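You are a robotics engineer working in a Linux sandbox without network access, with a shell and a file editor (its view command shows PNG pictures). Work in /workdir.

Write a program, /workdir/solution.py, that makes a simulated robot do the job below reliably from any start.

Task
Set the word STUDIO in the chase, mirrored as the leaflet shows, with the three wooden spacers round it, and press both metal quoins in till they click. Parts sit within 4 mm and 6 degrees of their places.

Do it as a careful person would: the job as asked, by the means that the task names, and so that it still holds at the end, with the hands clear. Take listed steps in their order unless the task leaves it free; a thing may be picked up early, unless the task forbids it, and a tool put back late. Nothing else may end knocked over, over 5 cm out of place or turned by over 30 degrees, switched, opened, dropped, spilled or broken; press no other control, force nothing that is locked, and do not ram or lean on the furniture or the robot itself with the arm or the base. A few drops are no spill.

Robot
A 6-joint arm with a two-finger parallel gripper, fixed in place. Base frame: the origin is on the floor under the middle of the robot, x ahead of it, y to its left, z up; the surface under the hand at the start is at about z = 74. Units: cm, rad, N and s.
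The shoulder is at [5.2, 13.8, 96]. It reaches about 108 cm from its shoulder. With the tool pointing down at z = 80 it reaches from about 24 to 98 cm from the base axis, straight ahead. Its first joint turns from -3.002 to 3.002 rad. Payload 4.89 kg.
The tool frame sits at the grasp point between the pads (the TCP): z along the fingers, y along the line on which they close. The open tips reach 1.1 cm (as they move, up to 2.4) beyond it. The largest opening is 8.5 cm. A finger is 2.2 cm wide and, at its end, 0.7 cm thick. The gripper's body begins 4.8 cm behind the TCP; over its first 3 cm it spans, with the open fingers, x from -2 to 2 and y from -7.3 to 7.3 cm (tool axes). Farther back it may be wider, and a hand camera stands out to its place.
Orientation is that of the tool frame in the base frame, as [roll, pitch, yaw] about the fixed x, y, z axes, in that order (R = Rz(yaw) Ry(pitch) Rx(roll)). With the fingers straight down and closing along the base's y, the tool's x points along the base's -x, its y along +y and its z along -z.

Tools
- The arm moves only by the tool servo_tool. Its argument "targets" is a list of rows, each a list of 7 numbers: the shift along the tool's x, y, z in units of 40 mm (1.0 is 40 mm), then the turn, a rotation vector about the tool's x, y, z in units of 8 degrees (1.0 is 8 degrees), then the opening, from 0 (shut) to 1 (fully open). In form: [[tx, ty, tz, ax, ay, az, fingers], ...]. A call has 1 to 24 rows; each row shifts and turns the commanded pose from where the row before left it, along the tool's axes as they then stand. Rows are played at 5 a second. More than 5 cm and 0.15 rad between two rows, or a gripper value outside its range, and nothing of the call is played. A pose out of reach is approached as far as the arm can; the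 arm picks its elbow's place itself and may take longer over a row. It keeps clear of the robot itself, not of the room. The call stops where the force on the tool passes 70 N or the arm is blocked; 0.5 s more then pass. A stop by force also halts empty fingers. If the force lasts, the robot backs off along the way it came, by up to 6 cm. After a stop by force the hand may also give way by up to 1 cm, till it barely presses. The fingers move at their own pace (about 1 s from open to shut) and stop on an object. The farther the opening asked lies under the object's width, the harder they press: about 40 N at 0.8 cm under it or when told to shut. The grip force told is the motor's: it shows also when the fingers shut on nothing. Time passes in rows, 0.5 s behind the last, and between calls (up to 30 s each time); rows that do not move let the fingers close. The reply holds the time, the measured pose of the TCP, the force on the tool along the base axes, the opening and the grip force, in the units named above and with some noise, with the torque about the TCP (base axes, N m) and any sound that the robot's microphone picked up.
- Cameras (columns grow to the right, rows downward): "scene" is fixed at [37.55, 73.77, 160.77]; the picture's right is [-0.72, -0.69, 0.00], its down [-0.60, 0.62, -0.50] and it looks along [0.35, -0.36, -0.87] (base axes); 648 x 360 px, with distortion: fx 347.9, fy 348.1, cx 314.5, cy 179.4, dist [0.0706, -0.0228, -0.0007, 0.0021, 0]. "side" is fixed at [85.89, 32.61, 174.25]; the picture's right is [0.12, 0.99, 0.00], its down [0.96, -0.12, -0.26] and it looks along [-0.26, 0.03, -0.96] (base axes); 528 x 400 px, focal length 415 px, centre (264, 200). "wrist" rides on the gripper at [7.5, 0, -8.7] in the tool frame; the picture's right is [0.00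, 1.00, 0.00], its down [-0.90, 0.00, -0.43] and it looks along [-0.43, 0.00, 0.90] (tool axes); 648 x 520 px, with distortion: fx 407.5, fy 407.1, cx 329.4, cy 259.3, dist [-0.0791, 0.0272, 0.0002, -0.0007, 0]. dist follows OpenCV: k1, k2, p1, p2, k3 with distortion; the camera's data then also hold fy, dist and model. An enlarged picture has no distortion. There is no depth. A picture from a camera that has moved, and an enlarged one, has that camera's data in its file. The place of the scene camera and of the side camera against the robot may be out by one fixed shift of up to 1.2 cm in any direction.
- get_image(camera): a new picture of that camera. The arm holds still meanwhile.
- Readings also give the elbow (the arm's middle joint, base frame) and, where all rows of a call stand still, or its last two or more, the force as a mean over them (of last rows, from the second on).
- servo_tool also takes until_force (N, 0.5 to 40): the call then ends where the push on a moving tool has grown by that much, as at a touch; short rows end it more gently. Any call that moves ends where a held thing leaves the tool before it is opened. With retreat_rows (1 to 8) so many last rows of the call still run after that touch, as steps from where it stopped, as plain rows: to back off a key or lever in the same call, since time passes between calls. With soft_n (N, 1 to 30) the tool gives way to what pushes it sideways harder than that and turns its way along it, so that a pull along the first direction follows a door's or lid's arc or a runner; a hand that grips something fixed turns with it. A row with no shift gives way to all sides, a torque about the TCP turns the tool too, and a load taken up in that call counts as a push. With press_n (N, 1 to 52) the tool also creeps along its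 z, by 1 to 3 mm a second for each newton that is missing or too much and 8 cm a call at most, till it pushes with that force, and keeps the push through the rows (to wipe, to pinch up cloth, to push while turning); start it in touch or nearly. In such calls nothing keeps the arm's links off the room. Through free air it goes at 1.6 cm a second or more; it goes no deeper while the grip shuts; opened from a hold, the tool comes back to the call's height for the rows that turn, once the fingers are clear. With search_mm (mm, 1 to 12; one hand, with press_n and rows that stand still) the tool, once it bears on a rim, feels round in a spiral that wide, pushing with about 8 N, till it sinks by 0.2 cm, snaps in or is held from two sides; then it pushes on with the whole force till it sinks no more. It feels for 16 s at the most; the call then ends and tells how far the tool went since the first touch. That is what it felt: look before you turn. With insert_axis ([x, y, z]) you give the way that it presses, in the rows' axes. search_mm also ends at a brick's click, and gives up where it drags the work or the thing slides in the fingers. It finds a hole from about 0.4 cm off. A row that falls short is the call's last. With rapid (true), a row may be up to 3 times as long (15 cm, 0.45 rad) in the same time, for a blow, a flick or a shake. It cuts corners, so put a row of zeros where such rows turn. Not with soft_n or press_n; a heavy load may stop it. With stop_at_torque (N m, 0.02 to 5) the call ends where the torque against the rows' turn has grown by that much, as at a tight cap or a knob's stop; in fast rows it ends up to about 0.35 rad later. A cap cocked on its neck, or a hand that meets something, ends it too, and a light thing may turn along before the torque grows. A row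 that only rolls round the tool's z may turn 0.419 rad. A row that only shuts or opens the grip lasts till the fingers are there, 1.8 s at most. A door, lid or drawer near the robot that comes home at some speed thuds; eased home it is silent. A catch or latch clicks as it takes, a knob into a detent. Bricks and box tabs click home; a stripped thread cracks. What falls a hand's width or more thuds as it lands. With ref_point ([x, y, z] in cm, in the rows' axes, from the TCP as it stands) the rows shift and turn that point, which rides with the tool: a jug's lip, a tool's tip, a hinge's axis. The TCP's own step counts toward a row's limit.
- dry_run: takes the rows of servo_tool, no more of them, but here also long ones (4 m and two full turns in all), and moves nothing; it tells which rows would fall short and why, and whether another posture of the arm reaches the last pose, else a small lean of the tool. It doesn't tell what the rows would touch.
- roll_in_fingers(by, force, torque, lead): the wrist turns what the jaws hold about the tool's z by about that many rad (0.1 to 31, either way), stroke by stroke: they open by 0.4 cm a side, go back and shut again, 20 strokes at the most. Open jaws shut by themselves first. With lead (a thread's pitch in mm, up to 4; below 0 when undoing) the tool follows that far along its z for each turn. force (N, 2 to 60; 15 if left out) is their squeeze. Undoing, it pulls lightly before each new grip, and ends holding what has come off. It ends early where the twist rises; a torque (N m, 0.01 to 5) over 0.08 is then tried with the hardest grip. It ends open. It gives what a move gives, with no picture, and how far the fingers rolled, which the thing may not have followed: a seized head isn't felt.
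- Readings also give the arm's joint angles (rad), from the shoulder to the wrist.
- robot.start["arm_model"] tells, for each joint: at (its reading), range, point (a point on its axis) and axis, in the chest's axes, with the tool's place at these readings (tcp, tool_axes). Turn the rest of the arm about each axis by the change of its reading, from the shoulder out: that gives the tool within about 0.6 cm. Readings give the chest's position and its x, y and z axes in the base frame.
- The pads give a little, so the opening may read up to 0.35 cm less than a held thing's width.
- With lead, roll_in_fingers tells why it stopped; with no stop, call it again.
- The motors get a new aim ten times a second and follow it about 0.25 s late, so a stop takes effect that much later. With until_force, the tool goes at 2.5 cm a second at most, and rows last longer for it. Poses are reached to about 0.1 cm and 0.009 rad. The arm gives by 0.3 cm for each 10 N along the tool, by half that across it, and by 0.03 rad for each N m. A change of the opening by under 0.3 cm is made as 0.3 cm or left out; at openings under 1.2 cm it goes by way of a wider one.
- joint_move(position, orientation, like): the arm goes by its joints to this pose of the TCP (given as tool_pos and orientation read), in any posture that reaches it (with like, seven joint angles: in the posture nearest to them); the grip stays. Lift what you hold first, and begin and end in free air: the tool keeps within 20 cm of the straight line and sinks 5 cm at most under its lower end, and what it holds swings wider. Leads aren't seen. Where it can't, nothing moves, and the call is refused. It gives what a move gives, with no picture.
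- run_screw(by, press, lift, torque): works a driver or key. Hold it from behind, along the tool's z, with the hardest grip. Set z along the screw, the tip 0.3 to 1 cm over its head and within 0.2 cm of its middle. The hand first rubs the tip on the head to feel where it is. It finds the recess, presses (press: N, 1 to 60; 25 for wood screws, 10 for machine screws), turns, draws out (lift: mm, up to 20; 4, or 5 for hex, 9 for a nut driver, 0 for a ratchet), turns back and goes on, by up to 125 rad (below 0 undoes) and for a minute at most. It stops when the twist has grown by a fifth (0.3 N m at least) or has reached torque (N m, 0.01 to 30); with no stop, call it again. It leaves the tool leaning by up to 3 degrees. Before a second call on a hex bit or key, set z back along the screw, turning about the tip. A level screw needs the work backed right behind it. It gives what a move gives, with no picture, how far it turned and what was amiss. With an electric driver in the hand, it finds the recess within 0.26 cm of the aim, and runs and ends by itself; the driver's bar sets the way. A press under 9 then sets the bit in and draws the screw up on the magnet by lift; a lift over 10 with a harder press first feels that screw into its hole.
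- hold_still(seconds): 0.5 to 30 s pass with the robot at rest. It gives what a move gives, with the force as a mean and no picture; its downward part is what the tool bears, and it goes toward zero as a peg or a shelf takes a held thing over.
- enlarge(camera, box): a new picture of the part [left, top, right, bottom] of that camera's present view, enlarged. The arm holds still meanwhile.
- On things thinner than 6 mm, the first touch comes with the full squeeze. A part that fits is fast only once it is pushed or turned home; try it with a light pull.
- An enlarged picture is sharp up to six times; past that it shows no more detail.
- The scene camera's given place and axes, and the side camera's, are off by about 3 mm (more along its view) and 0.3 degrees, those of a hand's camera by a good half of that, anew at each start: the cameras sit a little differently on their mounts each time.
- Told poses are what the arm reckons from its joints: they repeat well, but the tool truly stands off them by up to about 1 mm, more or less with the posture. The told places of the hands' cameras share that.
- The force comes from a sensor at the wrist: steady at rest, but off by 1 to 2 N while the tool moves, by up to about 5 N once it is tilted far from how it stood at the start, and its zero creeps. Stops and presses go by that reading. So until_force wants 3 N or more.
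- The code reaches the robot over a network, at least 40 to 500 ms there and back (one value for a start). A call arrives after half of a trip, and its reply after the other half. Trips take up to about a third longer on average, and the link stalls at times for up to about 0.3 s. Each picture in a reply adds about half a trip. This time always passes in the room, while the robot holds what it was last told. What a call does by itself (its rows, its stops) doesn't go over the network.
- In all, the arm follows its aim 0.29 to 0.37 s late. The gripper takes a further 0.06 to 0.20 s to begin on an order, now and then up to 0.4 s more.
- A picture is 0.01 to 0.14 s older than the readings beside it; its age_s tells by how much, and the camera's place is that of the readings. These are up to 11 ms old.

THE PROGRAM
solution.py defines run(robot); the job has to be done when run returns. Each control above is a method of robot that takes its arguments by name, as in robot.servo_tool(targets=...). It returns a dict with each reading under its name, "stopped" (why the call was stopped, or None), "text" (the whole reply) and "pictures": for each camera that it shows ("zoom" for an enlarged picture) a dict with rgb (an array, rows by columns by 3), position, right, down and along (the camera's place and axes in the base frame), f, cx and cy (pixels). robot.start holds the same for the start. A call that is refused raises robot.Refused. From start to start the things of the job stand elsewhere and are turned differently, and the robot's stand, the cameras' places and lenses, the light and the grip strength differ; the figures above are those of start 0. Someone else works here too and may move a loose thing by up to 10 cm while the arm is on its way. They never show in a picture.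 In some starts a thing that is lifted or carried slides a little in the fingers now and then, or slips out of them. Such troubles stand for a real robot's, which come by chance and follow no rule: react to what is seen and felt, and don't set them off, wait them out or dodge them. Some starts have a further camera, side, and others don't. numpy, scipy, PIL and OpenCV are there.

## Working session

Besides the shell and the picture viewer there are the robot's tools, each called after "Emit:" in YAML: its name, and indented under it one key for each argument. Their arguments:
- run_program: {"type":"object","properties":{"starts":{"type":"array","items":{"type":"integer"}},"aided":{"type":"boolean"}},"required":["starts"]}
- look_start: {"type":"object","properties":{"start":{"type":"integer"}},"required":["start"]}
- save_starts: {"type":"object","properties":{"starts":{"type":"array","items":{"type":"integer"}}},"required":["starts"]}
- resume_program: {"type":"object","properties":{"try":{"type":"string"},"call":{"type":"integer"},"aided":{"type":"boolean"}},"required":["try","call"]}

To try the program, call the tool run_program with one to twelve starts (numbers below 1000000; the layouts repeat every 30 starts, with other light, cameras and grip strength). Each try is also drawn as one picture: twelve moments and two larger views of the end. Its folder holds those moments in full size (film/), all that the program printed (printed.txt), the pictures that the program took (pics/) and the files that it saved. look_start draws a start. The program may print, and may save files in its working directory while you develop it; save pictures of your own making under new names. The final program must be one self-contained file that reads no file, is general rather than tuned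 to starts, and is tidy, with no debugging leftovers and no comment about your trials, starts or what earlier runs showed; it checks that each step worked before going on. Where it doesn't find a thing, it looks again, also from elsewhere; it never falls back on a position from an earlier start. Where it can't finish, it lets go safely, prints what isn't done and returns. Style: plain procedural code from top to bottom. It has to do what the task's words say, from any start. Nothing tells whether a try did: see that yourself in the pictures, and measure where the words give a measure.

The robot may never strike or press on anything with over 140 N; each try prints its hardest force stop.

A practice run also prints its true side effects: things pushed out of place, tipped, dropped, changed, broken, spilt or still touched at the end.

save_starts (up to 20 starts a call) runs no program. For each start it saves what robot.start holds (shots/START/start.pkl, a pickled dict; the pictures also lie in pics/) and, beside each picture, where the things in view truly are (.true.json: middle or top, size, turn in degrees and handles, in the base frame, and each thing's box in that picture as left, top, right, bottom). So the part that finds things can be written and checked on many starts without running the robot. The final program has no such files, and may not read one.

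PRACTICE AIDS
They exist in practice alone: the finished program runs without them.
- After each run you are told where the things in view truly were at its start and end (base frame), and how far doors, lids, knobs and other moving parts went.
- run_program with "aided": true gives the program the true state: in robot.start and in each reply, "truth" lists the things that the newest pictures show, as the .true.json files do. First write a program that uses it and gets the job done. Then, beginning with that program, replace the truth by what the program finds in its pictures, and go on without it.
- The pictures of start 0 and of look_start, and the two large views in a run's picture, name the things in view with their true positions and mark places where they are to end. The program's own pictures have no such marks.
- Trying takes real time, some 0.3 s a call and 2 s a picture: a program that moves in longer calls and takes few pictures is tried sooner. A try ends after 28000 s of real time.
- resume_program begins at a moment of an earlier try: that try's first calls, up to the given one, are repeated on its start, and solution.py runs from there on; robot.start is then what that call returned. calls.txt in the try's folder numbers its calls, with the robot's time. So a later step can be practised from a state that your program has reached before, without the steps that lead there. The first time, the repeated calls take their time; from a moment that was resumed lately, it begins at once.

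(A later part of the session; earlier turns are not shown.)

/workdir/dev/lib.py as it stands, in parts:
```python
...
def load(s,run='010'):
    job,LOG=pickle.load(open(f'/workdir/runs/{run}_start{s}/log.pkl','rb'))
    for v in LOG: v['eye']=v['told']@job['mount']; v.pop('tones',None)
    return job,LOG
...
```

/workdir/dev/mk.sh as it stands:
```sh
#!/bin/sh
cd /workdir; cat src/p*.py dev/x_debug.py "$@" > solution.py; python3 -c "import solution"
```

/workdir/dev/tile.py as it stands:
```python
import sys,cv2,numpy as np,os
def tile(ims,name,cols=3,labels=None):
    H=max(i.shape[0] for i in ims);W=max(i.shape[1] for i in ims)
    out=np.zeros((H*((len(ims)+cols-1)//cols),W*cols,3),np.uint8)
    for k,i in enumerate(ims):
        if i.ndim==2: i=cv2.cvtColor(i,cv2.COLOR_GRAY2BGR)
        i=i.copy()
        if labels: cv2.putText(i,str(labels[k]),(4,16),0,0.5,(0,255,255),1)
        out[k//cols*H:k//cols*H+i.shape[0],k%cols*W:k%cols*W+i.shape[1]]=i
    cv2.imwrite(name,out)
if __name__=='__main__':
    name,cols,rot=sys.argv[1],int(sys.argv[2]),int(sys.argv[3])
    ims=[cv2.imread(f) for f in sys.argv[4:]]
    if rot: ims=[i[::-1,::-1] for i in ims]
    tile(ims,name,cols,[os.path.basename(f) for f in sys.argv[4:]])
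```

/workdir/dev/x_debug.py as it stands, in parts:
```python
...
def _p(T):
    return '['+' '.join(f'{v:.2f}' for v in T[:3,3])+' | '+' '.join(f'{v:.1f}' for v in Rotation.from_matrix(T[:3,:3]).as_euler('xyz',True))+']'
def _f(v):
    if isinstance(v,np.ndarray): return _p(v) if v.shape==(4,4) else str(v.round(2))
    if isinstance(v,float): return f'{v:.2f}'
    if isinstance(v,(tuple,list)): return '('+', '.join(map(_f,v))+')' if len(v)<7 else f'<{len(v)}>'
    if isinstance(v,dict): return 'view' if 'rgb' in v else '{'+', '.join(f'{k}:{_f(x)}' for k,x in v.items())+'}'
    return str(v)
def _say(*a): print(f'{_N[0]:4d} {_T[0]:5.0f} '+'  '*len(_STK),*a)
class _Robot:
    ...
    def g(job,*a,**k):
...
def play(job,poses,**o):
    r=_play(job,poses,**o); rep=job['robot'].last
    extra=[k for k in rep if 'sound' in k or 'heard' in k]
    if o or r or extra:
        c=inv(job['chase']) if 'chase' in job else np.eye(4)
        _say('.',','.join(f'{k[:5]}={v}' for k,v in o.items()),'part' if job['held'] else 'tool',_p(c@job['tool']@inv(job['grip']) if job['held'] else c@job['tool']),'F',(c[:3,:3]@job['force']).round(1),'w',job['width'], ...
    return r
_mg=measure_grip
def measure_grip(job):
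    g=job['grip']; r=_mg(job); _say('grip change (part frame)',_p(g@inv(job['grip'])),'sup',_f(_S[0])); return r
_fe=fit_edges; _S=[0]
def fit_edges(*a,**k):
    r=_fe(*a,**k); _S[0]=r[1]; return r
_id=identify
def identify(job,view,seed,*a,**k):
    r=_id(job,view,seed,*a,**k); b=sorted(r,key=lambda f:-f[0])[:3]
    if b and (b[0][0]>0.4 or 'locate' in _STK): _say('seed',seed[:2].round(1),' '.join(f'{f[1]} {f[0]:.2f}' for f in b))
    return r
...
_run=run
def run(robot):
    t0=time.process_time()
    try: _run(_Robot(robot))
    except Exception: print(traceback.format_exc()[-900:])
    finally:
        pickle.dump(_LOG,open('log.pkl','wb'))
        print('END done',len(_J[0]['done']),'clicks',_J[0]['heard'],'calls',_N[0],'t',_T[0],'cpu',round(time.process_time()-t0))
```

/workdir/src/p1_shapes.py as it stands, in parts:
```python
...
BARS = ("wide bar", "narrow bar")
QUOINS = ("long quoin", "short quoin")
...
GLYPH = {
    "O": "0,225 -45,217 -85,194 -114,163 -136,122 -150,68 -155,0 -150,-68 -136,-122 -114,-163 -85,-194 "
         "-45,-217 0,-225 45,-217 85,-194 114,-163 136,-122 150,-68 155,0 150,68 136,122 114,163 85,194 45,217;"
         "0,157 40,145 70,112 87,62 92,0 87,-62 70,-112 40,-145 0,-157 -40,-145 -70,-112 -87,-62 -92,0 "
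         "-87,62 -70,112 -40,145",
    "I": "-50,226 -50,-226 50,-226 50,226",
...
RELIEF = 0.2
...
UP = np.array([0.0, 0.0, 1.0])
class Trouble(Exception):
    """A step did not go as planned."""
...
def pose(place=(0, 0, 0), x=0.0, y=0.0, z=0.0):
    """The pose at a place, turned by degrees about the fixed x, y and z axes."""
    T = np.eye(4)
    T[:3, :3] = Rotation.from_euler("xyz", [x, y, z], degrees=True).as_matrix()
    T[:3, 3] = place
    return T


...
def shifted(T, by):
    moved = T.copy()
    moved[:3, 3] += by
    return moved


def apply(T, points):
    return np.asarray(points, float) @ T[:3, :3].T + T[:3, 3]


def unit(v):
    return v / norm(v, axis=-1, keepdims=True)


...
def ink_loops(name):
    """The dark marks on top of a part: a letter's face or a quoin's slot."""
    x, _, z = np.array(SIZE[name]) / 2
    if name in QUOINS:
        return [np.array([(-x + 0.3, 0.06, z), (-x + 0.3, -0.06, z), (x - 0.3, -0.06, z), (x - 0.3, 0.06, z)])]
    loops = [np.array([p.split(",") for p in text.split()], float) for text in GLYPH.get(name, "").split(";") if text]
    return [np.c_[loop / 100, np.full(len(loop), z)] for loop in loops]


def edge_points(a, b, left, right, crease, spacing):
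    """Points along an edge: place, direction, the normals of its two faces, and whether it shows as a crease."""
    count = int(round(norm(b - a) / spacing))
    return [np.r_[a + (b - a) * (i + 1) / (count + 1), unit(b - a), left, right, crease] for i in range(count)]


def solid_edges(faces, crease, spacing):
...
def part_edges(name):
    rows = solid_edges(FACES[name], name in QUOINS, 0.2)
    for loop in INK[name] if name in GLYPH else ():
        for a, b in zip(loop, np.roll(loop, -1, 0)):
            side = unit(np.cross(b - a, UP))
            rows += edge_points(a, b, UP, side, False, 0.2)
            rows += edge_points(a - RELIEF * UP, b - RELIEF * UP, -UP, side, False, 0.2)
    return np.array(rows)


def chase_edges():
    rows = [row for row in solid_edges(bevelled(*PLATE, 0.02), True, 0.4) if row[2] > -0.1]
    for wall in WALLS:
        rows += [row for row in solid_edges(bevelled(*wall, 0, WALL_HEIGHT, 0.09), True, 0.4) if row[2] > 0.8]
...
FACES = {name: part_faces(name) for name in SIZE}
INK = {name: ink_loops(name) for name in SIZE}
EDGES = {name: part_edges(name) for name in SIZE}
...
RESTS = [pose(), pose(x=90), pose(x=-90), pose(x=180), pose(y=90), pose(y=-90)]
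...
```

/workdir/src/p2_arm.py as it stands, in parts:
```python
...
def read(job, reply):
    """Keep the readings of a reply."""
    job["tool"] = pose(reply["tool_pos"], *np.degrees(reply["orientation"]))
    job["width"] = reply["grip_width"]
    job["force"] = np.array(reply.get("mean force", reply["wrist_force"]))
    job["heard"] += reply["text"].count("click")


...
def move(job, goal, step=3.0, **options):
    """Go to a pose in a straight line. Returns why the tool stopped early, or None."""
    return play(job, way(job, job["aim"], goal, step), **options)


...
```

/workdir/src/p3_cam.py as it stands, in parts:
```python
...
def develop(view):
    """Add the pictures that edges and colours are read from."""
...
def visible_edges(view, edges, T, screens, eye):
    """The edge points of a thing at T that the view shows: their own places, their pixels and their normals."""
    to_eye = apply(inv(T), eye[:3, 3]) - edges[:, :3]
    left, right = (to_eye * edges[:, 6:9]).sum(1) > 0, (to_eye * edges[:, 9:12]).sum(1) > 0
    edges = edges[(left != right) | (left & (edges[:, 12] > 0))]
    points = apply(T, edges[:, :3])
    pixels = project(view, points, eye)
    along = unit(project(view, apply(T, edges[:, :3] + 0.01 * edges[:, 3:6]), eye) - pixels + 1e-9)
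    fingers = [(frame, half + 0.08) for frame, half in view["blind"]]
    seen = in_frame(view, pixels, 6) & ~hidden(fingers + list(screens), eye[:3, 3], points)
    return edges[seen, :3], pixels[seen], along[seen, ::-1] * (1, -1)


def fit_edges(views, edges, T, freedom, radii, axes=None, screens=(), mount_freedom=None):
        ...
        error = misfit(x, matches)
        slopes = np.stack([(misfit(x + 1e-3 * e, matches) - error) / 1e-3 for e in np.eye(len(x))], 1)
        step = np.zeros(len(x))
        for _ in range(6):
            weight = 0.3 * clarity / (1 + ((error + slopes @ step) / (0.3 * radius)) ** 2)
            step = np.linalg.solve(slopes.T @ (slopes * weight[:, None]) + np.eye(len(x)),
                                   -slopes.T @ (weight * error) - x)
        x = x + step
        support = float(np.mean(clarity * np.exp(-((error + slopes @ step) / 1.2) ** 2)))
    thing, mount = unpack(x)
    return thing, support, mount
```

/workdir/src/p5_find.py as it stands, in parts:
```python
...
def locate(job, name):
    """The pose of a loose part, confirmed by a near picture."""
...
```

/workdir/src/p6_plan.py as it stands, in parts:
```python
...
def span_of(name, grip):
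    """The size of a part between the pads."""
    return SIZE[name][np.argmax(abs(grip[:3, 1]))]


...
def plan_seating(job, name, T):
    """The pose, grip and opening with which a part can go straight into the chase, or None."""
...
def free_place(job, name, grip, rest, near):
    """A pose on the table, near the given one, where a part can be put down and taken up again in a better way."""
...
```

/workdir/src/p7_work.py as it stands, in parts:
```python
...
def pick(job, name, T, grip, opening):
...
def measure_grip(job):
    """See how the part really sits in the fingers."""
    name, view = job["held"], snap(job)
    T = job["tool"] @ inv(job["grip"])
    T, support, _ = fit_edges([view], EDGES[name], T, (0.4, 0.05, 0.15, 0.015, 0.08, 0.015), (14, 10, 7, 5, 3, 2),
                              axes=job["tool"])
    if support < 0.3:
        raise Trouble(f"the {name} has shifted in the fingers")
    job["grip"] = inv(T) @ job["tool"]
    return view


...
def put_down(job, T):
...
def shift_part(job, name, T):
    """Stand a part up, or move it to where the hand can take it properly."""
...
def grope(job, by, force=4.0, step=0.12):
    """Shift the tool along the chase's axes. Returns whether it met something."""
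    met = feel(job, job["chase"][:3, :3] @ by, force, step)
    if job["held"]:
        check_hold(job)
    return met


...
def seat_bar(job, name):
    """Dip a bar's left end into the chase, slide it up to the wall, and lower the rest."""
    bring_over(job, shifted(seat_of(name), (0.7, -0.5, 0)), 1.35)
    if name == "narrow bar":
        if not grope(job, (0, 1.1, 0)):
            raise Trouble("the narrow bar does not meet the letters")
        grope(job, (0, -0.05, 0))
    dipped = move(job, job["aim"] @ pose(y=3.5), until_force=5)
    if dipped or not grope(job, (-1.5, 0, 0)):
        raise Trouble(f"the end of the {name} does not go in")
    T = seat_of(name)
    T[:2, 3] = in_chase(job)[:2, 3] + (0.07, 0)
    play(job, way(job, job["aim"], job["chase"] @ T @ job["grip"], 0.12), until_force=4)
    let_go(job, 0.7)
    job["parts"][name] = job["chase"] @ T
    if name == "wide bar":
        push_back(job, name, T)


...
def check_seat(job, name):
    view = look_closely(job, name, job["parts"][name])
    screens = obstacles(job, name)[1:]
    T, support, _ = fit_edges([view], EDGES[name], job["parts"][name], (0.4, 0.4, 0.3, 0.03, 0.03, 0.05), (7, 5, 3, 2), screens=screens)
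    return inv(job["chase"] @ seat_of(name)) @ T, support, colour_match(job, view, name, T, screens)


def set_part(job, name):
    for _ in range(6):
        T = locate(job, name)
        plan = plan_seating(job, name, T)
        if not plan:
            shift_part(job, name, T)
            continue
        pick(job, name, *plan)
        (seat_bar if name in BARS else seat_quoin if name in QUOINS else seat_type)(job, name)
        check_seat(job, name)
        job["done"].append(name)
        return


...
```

```bash
cd /workdir/dev && cat >> lib.py <<'E'
def log(run):
    L=pickle.load(open(glob.glob(f'/workdir/runs/{run}/log.pkl')[0],'rb'))
    return L
def opened(v):
    v['rgb']=cv2.imdecode(v['png'],1); return develop(v)
def draw(v,items,scale=1):
    im=cv2.resize(v['rgb'][:,:,::-1],None,fx=scale,fy=scale,interpolation=cv2.INTER_CUBIC)
    for E,T,col in items:
        for p in visible_edges(v,E,T,[],v['eye'])[1]: cv2.circle(im,tuple(((p+.5)*scale-.5).round().astype(int).tolist()),1 if scale>1 else 0,col,-1)
    return im
E
cat > show.py <<'E'
from lib import *
# show.py run idx... : pictures with the believed parts drawn in
L=log(sys.argv[1]); ims=[]; lab=[]
for i in map(int,sys.argv[2:]):
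    v=opened(L[i]); j=v['job']
    it=[(EDGES[n],T,(0,255,0)) for n,T in j['parts'].items()]
    if j['held']: it.append((EDGES[j['held']],j['tool']@inv(j['grip']),(0,0,255)))
    ims.append(draw(v,it)); lab.append(f"{i} call {v['call']} {v['tag']}")
tile(ims,'/workdir/v/a.png',min(3 if len(ims)>4 else 2,len(ims)),lab)
E
python3 show.py 011_start8 12 13 33 36
```

```text
(no output)
```

View /workdir/v/a.png

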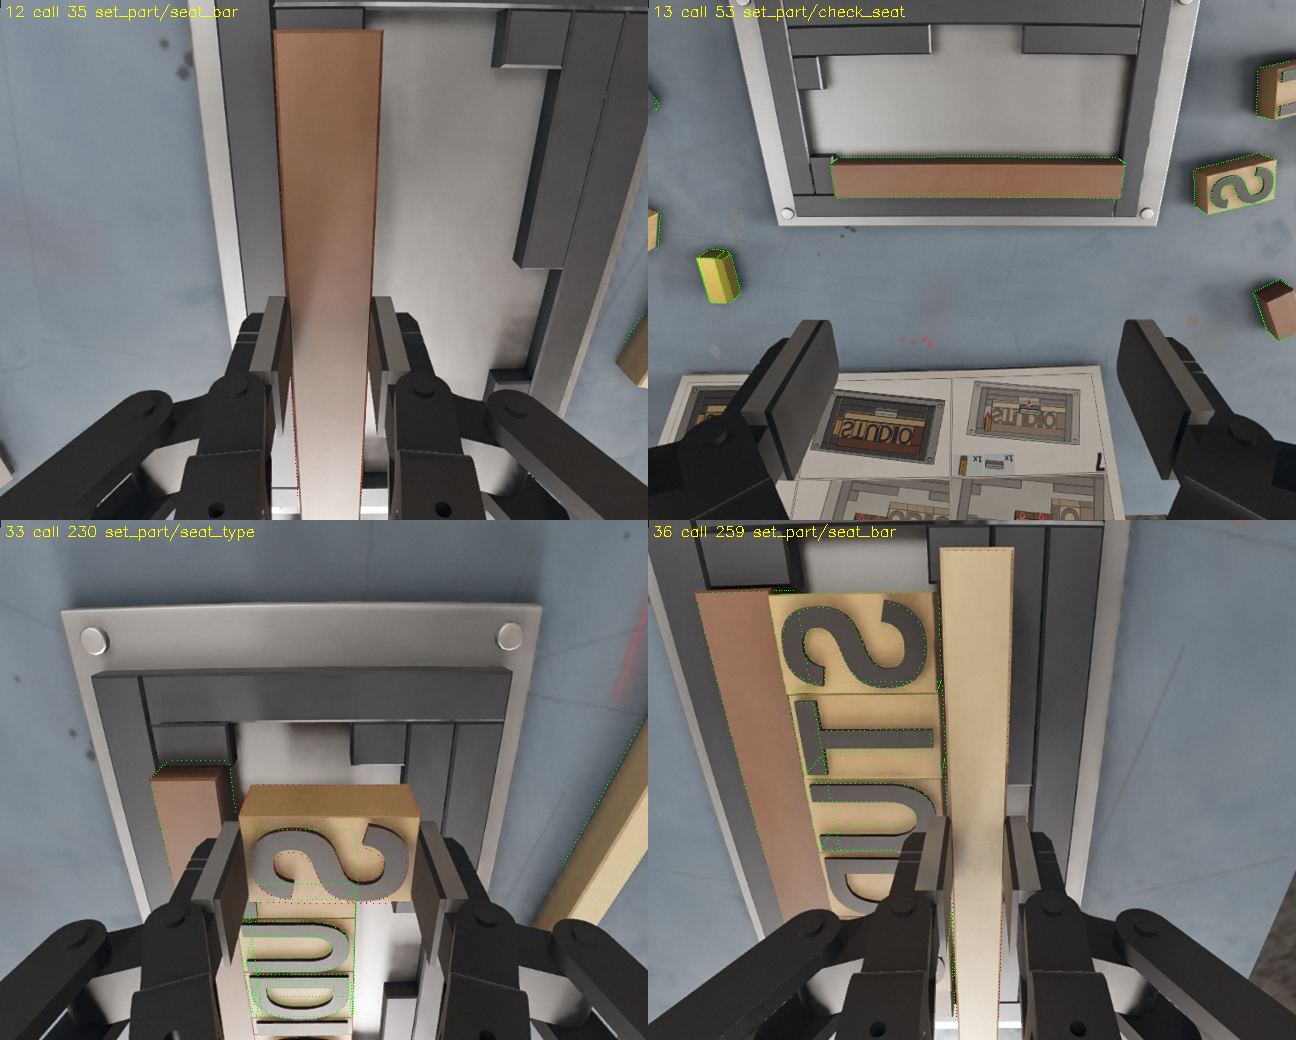

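```bash
cd /workdir/dev && ls ../runs/011_start8/film | tail -5; cat > t15.py <<'E'
from lib import *
L=log('011_start8')
for i in (12,15,21,24,30,36):
    v=opened(L[i]); j=v['job']; print(j['held'],v['truth'][j['held']], (j['tool']@inv(j['grip']))[:3,3].round(2))
im=v['rgb'][300:520,220:420,::-1]
cv2.imwrite('../v/a.png',cv2.resize(im,None,fx=4,fy=4,interpolation=cv2.INTER_CUBIC))
E
python3 t15.py
```

```text
07_212s.png
08_265s.png
09_329s.png
10_409s.png
11_481s.png
wide bar {'name': 'wide furniture bar', 'centre': [61.0, 19.2, 78.9], 'size': [20.6, 2.5, 1.9], 'yaw': -90.0, 'tilt': 0, 'foot_top_z': [77.9, 79.8]} [61.02 19.33 78.86]
block {'name': 'short furniture block', 'centre': [56.3, 28.6, 78.8], 'size': [2.5, 5.1, 1.9], 'yaw': -90.0, 'tilt': 1, 'foot_top_z': [77.8, 79.8]} [56.29 28.63 78.79]
I {'name': 'letter i block', 'centre': [56.2, 23.0, 79.1], 'size': [1.4, 5.1, 2.3], 'yaw': -90.0, 'tilt': 0, 'foot_top_z': [78.0, 80.3]} [56.22 23.07 79.16]
D {'name': 'letter d block', 'centre': [56.2, 20.6, 79.0], 'size': [3.4, 5.1, 2.3], 'yaw': -90.0, 'tilt': 0, 'foot_top_z': [77.8, 80.2]} [56.2  20.67 79.01]
T {'name': 'letter t block', 'centre': [56.3, 14.0, 79.1], 'size': [3.1, 5.1, 2.3], 'yaw': -90.0, 'tilt': 1, 'foot_top_z': [77.9, 80.3]} [56.28 14.09 79.11]
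narrow bar {'name': 'narrow furniture bar', 'centre': [53.8, 19.2, 78.9], 'size': [20.6, 1.7, 1.9], 'yaw': 90.0, 'tilt': 0, 'foot_top_z': [77.9, 79.9]} [53.8  19.34 78.89]
```

View /workdir/runs/011_start8/film.png

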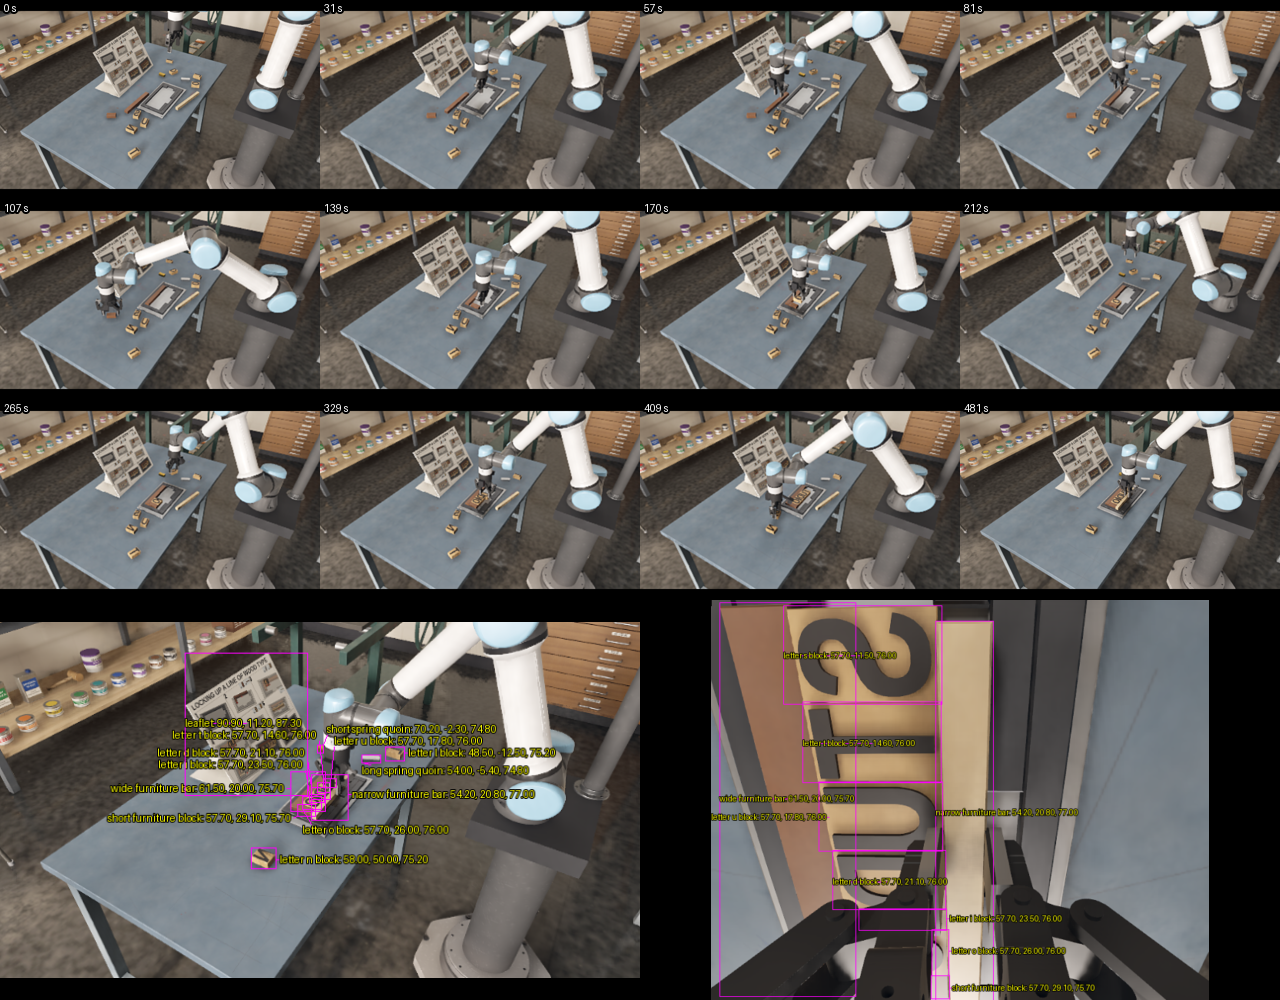

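```bash
cd /workdir && python3 - <<'E'
p='src/p7_work.py'; s=open(p).read()
s=s.replace('''    T = job["tool"] @ inv(job["grip"])
    T, support, _ = fit_edges([view], EDGES[name], T, (0.4, 0.05, 0.15, 0.015, 0.08, 0.015), (14, 10, 7, 5, 3, 2),
                              axes=job["tool"])
''','''    steady, slid = (fit_edges([view], EDGES[name], job["tool"] @ inv(job["grip"]), freedom, radii, job["tool"])
                    for freedom, radii in (((0.2, 0.03, 0, 0, 0, 0.003), (5, 3, 2)),
                                           ((0.4, 0.05, 0.2, 0.01, 0.08, 0.01), (18, 14, 10, 7, 5, 3, 2))))
    T, support, _ = slid if slid[1] > steady[1] + 0.15 else steady
''')
s=s.replace('''    dipped = move(job, job["aim"] @ pose(y=3.5), until_force=5)
    if dipped or not grope(job, (-1.5, 0, 0)):''','''    move(job, job["aim"] @ pose(y=4.5), until_force=5)
    if not grope(job, (-1.7, 0, 0)):''')
open(p,'w').write(s)
p='dev/x_debug.py'; s=open(p).read()
s=s.replace('''    g=job['grip']; r=_mg(job); _say('grip change (part frame)',_p(g@inv(job['grip'])),'sup',_f(_S[0])); return r''','''    g=job['grip']
    try: return _mg(job)
    finally:
        t=_TR.get(job['held']); B=job['tool']@inv(g)
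        _say('grip change',job['held'],_p(g@inv(job['grip'])),'sup',_f(_S[-2:]),*(('TRUE',_f(apply(inv(B),t['centre'])),'tilt',t['tilt']) if t else ()))''')
s=s.replace("_S[0]=r[1]","_S.append(r[1])")
s=s.replace("if b and (b[0][0]>0.4 or 'locate' in _STK)","if b and b[0][0]>0.3")
s=s.replace("f'{_N[0]:4d} {_T[0]:5.0f} '+'  '*len(_STK)","f'{_N[0]}'+' '*len(_STK)")
s=s.replace('''def _say(*a): print(''','''_OUT=open('trace.txt','w')
def _say(*a): print(''').replace("' '*len(_STK),*a)","' '*len(_STK),*a,file=_OUT,flush=True)")
s=s.replace("print(traceback.format_exc()[-900:])","_say(traceback.format_exc()); print('CRASH',traceback.format_exc()[-200:])")
open(p,'w').write(s)
E
dev/mk.sh
```

```text
(no output)
```

Emit:
run_program:
  starts: [8]
  aided: true

```text
start 8: the program ran to its end; ended at 632 s after 352 calls; force stops 0; side effects: none; picture: runs/012_start8/film.png
truly, at the start (base frame, cm): wide furniture bar middle [68.0, 30.7, 74.9], turned -93.0 degrees; narrow furniture bar middle [43.2, 13.5, 74.9], turned 77.0 degrees; short furniture block middle [73.7, 47.4, 74.9], turned 123.0 degrees; letter o block middle [45.8, -3.2, 75.2], turned 112.0 degrees; letter i block middle [74.3, -20.4, 75.2], turned -81.0 degrees; letter d block middle [65.2, -9.5, 75.2], turned -24.0 degrees; letter u block middle [54.8, 42.6, 75.2], turned -166.0 degrees; letter t block middle [48.0, 61.7, 75.2], turned 161.0 degrees; letter s block middle [61.9, 39.5, 75.2], turned -165.0 degrees; short spring quoin middle [70.2, -2.3, 74.8], turned 88.0 degrees; long spring quoin middle [54.0, -5.4, 74.8], turned 26.0 degrees; letter l block middle [48.5, -12.5, 75.2], turned -92.0 degrees; leaflet middle [90.9, 11.2, 87.3], turned -87.0 degrees
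truly, at the end (base frame, cm): wide furniture bar middle [61.5, 20.0, 75.7], turned -90.0 degrees; narrow furniture bar middle [54.2, 20.0, 75.7], turned 90.0 degrees; short furniture block middle [57.7, 29.1, 75.7], turned 90.0 degrees; letter o block middle [57.7, 26.0, 76.0], turned -90.0 degrees; letter i block middle [57.7, 23.5, 76.0], turned -90.0 degrees; letter d block middle [57.7, 21.1, 76.0], turned -90.0 degrees; letter u block middle [57.7, 17.8, 76.0], turned -90.0 degrees; letter t block middle [57.7, 14.6, 76.0], turned -90.0 degrees; letter s block middle [57.7, 11.4, 76.0], turned -90.0 degrees; short spring quoin middle [57.6, 8.8, 75.9], turned -90.0 degrees; long spring quoin middle [52.4, 20.0, 75.9], turned -90.0 degrees; letter l block middle [48.5, -12.5, 75.2], turned -92.0 degrees; leaflet middle [90.9, 11.2, 87.3], turned -87.0 degrees; letter n block middle [58.0, 50.0, 75.2], turned -88.0 degrees
END done 11 clicks 0 calls 352 t 631.5 cpu 20
```

```bash
cd /workdir && grep "grip change" runs/012_start8/trace.txt; sed -n '/seat_bar narrow/,$p' runs/012_start8/trace.txt | grep -v snap | cut -c1-170
```

```text
35   grip change wide bar [0.06 0.02 0.00 | 0.0 0.0 -0.1] sup (0.79, 0.90) TRUE [ 0.07 -0.02  0.  ] tilt 0
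61   grip change block [0.05 0.03 -0.08 | 0.0 -6.9 -0.1] sup (0.62, 0.86) TRUE [0.07 0.05 0.03] tilt 0
90   grip change O [-0.04 -0.01 0.00 | -0.0 0.0 -0.0] sup (0.68, 0.76) TRUE [ 0.1   0.03 -0.05] tilt 0
118   grip change I [0.04 0.02 0.00 | -0.0 0.0 -0.0] sup (0.77, 0.80) TRUE [0.12 0.   0.01] tilt 0
144   grip change D [-0.01 0.03 0.05 | -0.0 -1.5 -0.1] sup (0.68, 0.84) TRUE [ 0.08 -0.02 -0.05] tilt 0
171   grip change U [0.00 0.00 0.00 | 0.0 0.0 0.0] sup (0.63, 0.78) TRUE [ 0.07  0.05 -0.07] tilt 0
201   grip change T [-0.00 0.01 -0.00 | 0.0 0.0 0.0] sup (0.68, 0.78) TRUE [ 0.1   0.02 -0.05] tilt 1
229   grip change S [-0.03 -0.01 0.00 | 0.0 0.0 0.0] sup (0.63, 0.66) TRUE [ 0.04 -0.04 -0.02] tilt 1
253   grip change narrow bar [0.09 0.00 -0.00 | -0.0 0.0 -0.0] sup (0.78, 0.90) TRUE [ 0.16 -0.01  0.  ] tilt 0
277    grip change long quoin [-0.01 -0.01 0.02 | 0.0 -0.1 -0.0] sup (0.87, 0.88) TRUE [-0.1  -0.01 -0.02] tilt 0
293   grip change long quoin [-0.02 0.04 0.00 | 0.0 0.0 -0.0] sup (0.66, 0.68) TRUE [ 0.1   0.03 -0.07] tilt 0
320    grip change short quoin [-0.01 0.00 -0.01 | 0.0 0.0 0.0] sup (0.86, 0.87) TRUE [-0.04 -0.05  0.05] tilt 0
337   grip change short quoin [0.04 -0.01 0.00 | 0.0 0.0 0.0] sup (0.79, 0.77) TRUE [ 0.02 -0.05  0.01] tilt 0
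251  seat_bar narrow bar
253   grip change narrow bar [0.09 0.00 -0.00 | -0.0 0.0 -0.0] sup (0.78, 0.90) TRUE [ 0.16 -0.01  0.  ] tilt 0
258   . until=4.0 part [0.72 -4.36 2.30 | 0.2 -0.2 -0.2] F [-0.4 -0.4 -0.4] w 1.68 
259   . until=4.0 part [0.70 -3.73 2.27 | 0.1 -0.2 -0.1] F [ 0.  -1.  -0.4] w 1.68 TOUCH
260   . until=4.0 part [0.70 -3.73 2.27 | 0.1 -0.2 -0.1] F [ 0.1 -0.8 -0.2] w 1.68 
261   . until=5 part [0.92 -3.83 2.19 | 0.2 -4.6 -0.1] F [-0.2 -0.5 -0.9] w 1.68 
262   . until=4.0 part [-0.03 -3.75 2.22 | 0.2 -4.6 -0.1] F [ 0.6 -0.3 -0.6] w 1.68 TOUCH
263   . until=4 part [-0.01 -3.77 1.92 | 0.1 -3.3 -0.1] F [0.8 0.2 0.4] w 1.68 TOUCH
263   let_go 0.70
267  check_seat -> ([-0.02 -0.04 -0.25 | 0.0 1.5 -0.2], 0.85, (1.00, 1.00))
267 set_part long quoin
267  locate long quoin
269    seed [54.  -5.3] long quoin 0.71 long quoin 0.57 long quoin 0.55
269   take_stock -> {long quoin:[54.01 -5.37 74.87 | 90.0 0.0 25.8]}
269  locate -> [54.01 -5.37 74.87 | 90.0 0.0 25.8]
269  shift_part long quoin [54.01 -5.37 74.87 | 90.0 0.0 25.8]
269   pick long quoin [54.01 -5.37 74.87 | 90.0 0.0 25.8] [-0.00 1.74 1.22 | -180.0 -55.0 -90.0] 7.60
271    . until=5 tool [26.57 -3.46 1.83 | -179.9 35.0 25.8] F [-1.  -1.6 -1.9] w 7.59 
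273   put_down [55.02 -3.90 75.07 | 0.0 0.0 50.0]
277    grip change long quoin [-0.01 -0.01 0.02 | 0.0 -0.1 -0.0] sup (0.87, 0.88) TRUE [-0.1  -0.01 -0.02] tilt 0
282    . until=4.0 part [24.00 -3.01 0.25 | -0.0 0.0 139.9] F [1.4 1.6 3. ] w 5.81 TOUCH
282    let_go 1.00
284  locate long quoin
286    seed [54.9 -3.9] long quoin 0.61 long quoin 0.61 long quoin 0.49
286   take_stock -> {long quoin:[55.03 -3.92 75.07 | 0.0 0.0 -130.0]}
286  locate -> [55.03 -3.92 75.07 | 0.0 0.0 -130.0]
286  pick long quoin [55.03 -3.92 75.07 | 0.0 0.0 50.0] [0.00 -0.45 2.13 | 180.0 0.0 -90.0] 7.60
288   . until=5 tool [24.35 -2.59 2.40 | 179.9 0.0 50.3] F [-0.4 -0.1  0. ] w 7.66 
290  seat_quoin long quoin
293   grip change long quoin [-0.02 0.04 0.00 | 0.0 0.0 -0.0] sup (0.66, 0.68) TRUE [ 0.1   0.03 -0.07] tilt 0
296   . until=4.0 part [0.04 -5.61 2.39 | -0.1 0.0 0.1] F [-0.4 -0.1 -1.1] w 5.81 
297   . until=4.0 part [0.01 -5.59 1.18 | -0.1 0.0 0.1] F [ 0.  -0.1  0.2] w 5.81 TOUCH
297   let_go 0.80
299   press_quoin long quoin
299    fingertips_to 0 -5.58 1.90 180
305     . until=4.0 tool [0.00 -5.59 4.59 | -180.0 -0.3 179.9] F [-0.4 -0.2  0.6] w 0.0 TOUCH
305    fingertips_to -> 2.23
309  check_seat -> ([-0.03 0.05 0.15 | -0.0 0.1 -0.4], 0.69, (0.95, 1.00))
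309 set_part short quoin
309  locate short quoin
311    seed [70.3 -2.1] short quoin 0.75 short quoin 0.45 short quoin 0.45
311   take_stock -> {short quoin:[70.32 -2.22 74.87 | 90.0 0.0 -2.3]}
311  locate -> [70.32 -2.22 74.87 | 90.0 0.0 -2.3]
311  shift_part short quoin [70.32 -2.22 74.87 | 90.0 0.0 -2.3]
311   pick short quoin [70.32 -2.22 74.87 | 90.0 0.0 -2.3] [-0.00 1.95 1.37 | -180.0 -55.0 -90.0] 6.20
314    . until=5 tool [23.59 12.25 2.03 | 179.7 35.0 -2.4] F [-1.7 -1.  -1.6] w 6.24 
316   put_down [70.02 -0.90 75.07 | -0.0 0.0 10.0]
320    grip change short quoin [-0.01 0.00 -0.01 | 0.0 0.0 0.0] sup (0.86, 0.87) TRUE [-0.04 -0.05  0.05] tilt 0
325    . until=4.0 part [20.99 12.00 0.13 | -0.4 -0.0 100.2] F [2.2 0.9 2.8] w 4.39 TOUCH
325    let_go 1.00
327  locate short quoin
329    seed [70.  -0.8] short quoin 0.65 short quoin 0.65 short quoin 0.48
329   take_stock -> {short quoin:[70.03 -0.87 75.07 | 0.0 0.0 10.4]}
329  locate -> [70.03 -0.87 75.07 | 0.0 0.0 10.4]
329  pick short quoin [70.03 -0.87 75.07 | 0.0 0.0 -169.6] [0.00 -0.45 2.38 | 180.0 0.0 90.0] 6.20
331   . until=5 tool [20.53 11.93 2.62 | -179.9 0.2 10.1] F [-0.2 -0.3 -0.5] w 6.2 
333  seat_quoin short quoin
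337   grip change short quoin [0.04 -0.01 0.00 | 0.0 0.0 0.0] sup (0.79, 0.77) TRUE [ 0.02 -0.05  0.01] tilt 0
340   . until=4.0 part [11.17 -0.33 2.35 | 0.1 -0.1 89.9] F [-0.7 -0.1 -0.8] w 4.39 
341   . until=4.0 part [11.19 -0.35 1.19 | 0.1 -0.1 89.9] F [-0.1 -0.2  0.7] w 4.39 TOUCH
341   let_go 0.80
343   press_quoin short quoin
343    fingertips_to 11.20 -0.40 1.90 -90
348     . until=4.0 tool [11.23 -0.36 4.61 | -179.8 0.0 -90.0] F [-0.2 -0.3  0.6] w 0.0 TOUCH
348    fingertips_to -> 2.25
352  check_seat -> ([-0.09 0.03 0.25 | -0.2 -0.3 0.2], 0.59, (0.66, 1.00))
```

```bash
cd /workdir && grep -E "press=|\. +(part|tool)" runs/012_start8/trace.txt; sed -n '305,307p' runs/012_start8/calls.txt | cut -c1-600
```

```text
306    . press=50 tool [0.01 -5.57 4.46 | 179.8 -0.2 179.9] F [  1.1 -10.5  40.7] w 0.0  snap
349    . press=50 tool [11.27 -0.37 4.46 | -179.9 0.0 -90.0] F [ 1.2 -9.7 40.9] w 0.0  snap
305 546.6 s servo_tool
306 549.4 s servo_tool
307 550.8 s servo_tool
```

```bash
cd /workdir/dev && grep -n "snap [0-9]" ../runs/012_start8/trace.txt | tail -11 | tr '\n' ' '; python3 show.py 012_start8 15 39 40 41 42 47
```

```text
237:267   snap 37 241:269   snap 38 249:277    snap 39 254:286   snap 40 261:293   snap 41 271:309   snap 42 275:311   snap 43 283:320    snap 44 288:329   snap 45 295:337   snap 46 305:352   snap 47 
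```

View /workdir/v/a.png

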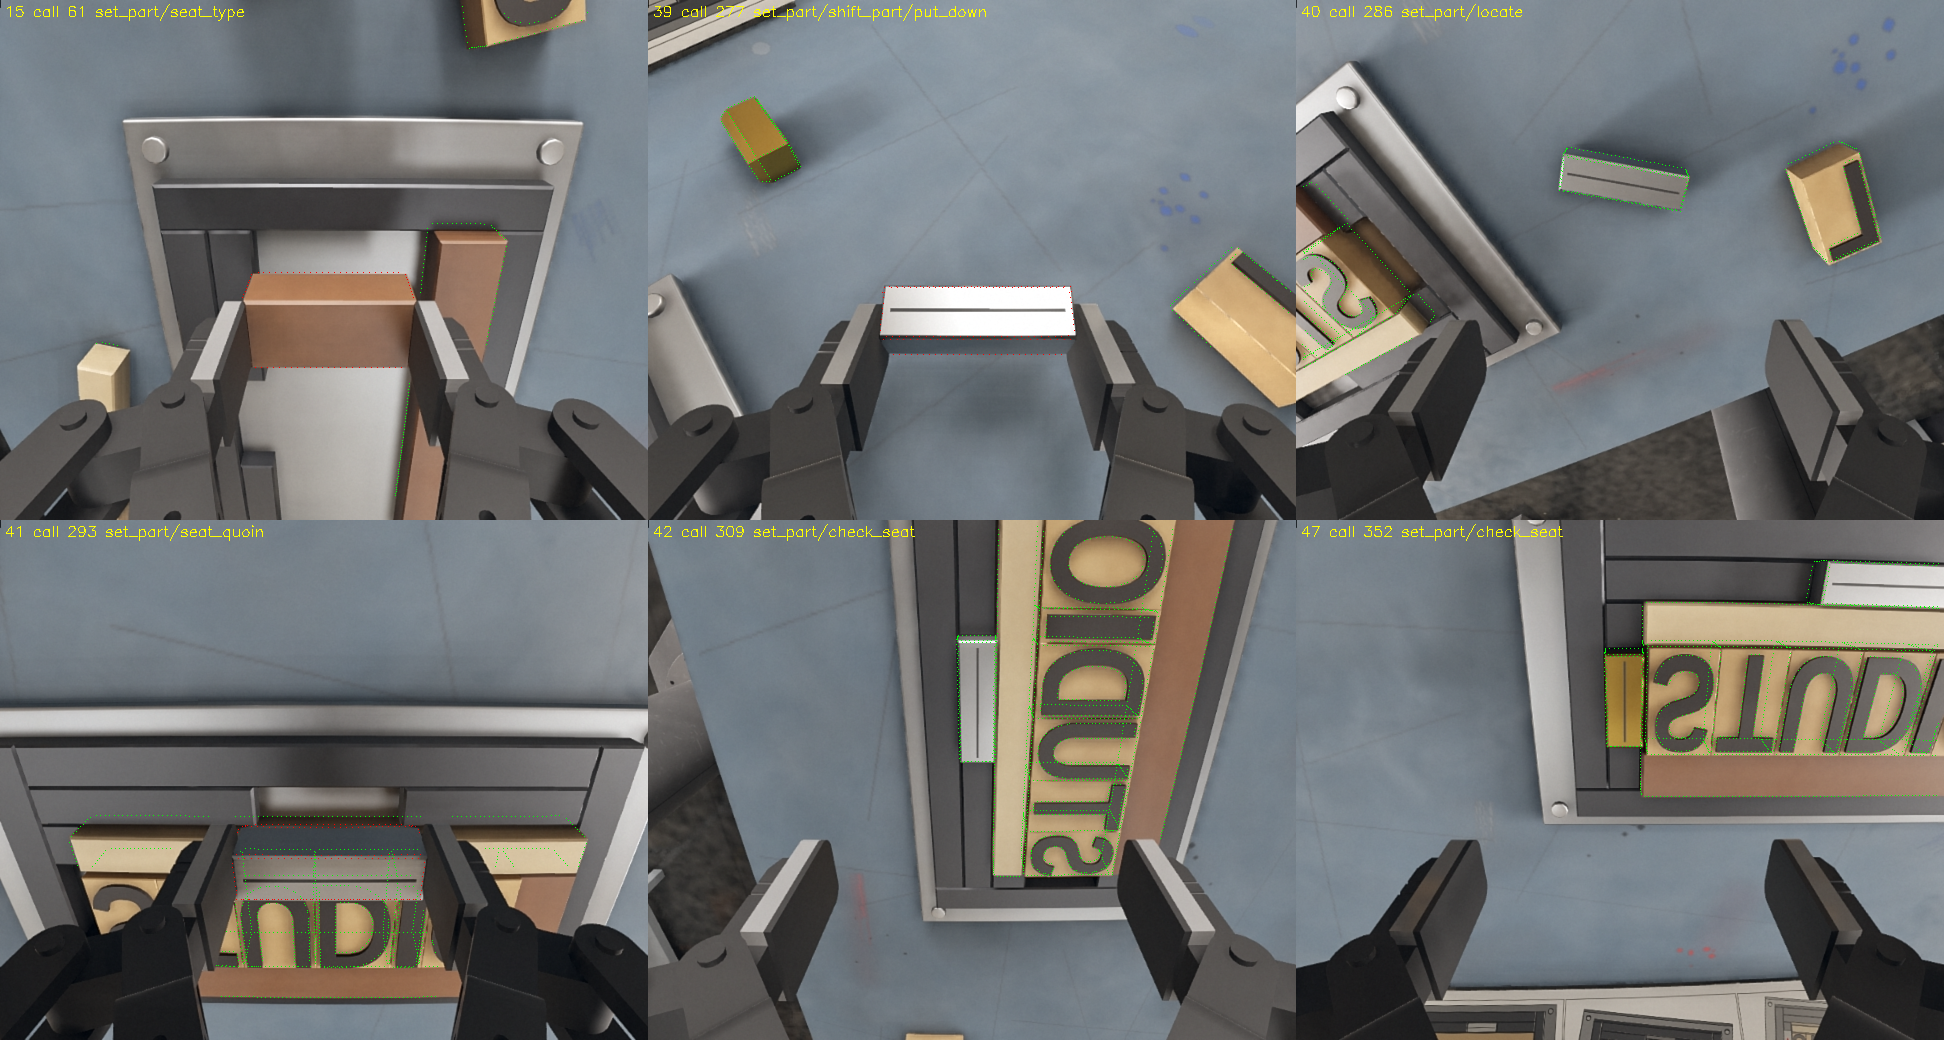

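```bash
cd /workdir && python3 - <<'E'
p='src/p1_shapes.py'; s=open(p).read()
s=s.replace('''    rows = solid_edges(FACES[name], name in QUOINS, 0.2)
    for loop in INK[name] if name in GLYPH else ():
        for a, b in zip(loop, np.roll(loop, -1, 0)):
            side = unit(np.cross(b - a, UP))
            rows += edge_points(a, b, UP, side, False, 0.2)
            rows += edge_points(a - RELIEF * UP, b - RELIEF * UP, -UP, side, False, 0.2)
    return np.array(rows)''','''    rows = solid_edges(FACES[name], name in QUOINS, 0.2)
    for row in rows:
        row[12] = row[12] or max(row[8], row[11]) > 0.99
    for loop in INK[name]:
        for a, b in zip(loop, np.roll(loop, -1, 0)):
            if name in QUOINS:
                rows += edge_points(a, b, UP, UP, True, 0.2)
            else:
                side = unit(np.cross(b - a, UP))
                rows += edge_points(a, b, UP, side, False, 0.2)
                rows += edge_points(a - RELIEF * UP, b - RELIEF * UP, -UP, side, False, 0.2)
    return np.array(rows)''')
s=s.replace("(-x + 0.3, 0.06, z), (-x + 0.3, -0.06, z), (x - 0.3, -0.06, z), (x - 0.3, 0.06, z)","(0.3 - x, 0.05, z), (0.3 - x, -0.05, z), (x - 0.3, -0.05, z), (x - 0.3, 0.05, z)")
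open(p,'w').write(s)
p='src/p3_cam.py'; s=open(p).read()
s=s.replace('''    to_eye = apply(inv(T), eye[:3, 3]) - edges[:, :3]
    left, right = (to_eye * edges[:, 6:9]).sum(1) > 0, (to_eye * edges[:, 9:12]).sum(1) > 0
    edges = edges[(left != right) | (left & (edges[:, 12] > 0))]''','''    to_eye = unit(apply(inv(T), eye[:3, 3]) - edges[:, :3])
    left, right = (to_eye * edges[:, 6:9]).sum(1), (to_eye * edges[:, 9:12]).sum(1)
    edges = edges[(left * right < 0) | (np.minimum(left, right) * edges[:, 12] > 0.3)]''')
s=s.replace("np.exp(-((error + slopes @ step) / 1.2) ** 2)","np.exp(-((error + slopes @ step) / (0.6 * radius)) ** 2)")
open(p,'w').write(s)
p='src/p2_arm.py'; s=open(p).read()
s=s.replace('''    job["heard"] += reply["text"].count("click")''','''    job["clicks"] += any(word in str(reply.get("sound")) for word in ("click", "snap"))''')
open(p,'w').write(s)
p='src/p7_work.py'; s=open(p).read()
s=s.replace("(5, 3, 2)),\n","(6, 4, 3)),\n").replace("(18, 14, 10, 7, 5, 3, 2)","(18, 14, 10, 7, 5, 4, 3)")
s=s[:s.index('def set_part')]+'''def recover(job):
    """After a mishap, get the hand clear, and put down on the table what it still holds."""
    name = job["held"]
    job["aim"] = job["tool"]
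    if name and job["width"] < span_of(name, job["grip"]) - 0.45:
        job["parts"][name] = job["tool"] @ inv(job["grip"])
        job["parts"][name][2, 3] = job["table"] + 1.5
        job["held"] = None
    move(job, shifted(job["aim"], 3.5 * UP), 1.0)
    if job["held"]:
        T = job["tool"] @ inv(job["grip"])
        place = free_place(job, name, job["grip"], max(RESTS, key=lambda rest: (T @ inv(rest))[2, 2]), T)
        put_down(job, place)


def set_part(job, name):
    for _ in range(6):
        try:
            T = locate(job, name)
            plan = plan_seating(job, name, T)
            if not plan:
                shift_part(job, name, T)
                continue
            pick(job, name, *plan)
            (seat_bar if name in BARS else seat_quoin if name in QUOINS else seat_type)(job, name)
            check_seat(job, name)
            job["done"].append(name)
            return
        except Trouble as trouble:
            print(f"{name}: {trouble}")
            if "not found" in str(trouble): raise
            recover(job)
    raise Trouble("gave up")


'''+s[s.index('def run(robot)'):].replace('"heard"','"clicks"')
open(p,'w').write(s)
p='dev/x_debug.py'; s=open(p).read()
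s=s.replace("_J[0]['heard']","_J[0]['clicks']").replace("*[rep[k] for k in extra]","*[k+':'+str(rep[k]).upper() for k in extra]")
open(p,'w').write(s)
E
dev/mk.sh
```

```text
(no output)
```

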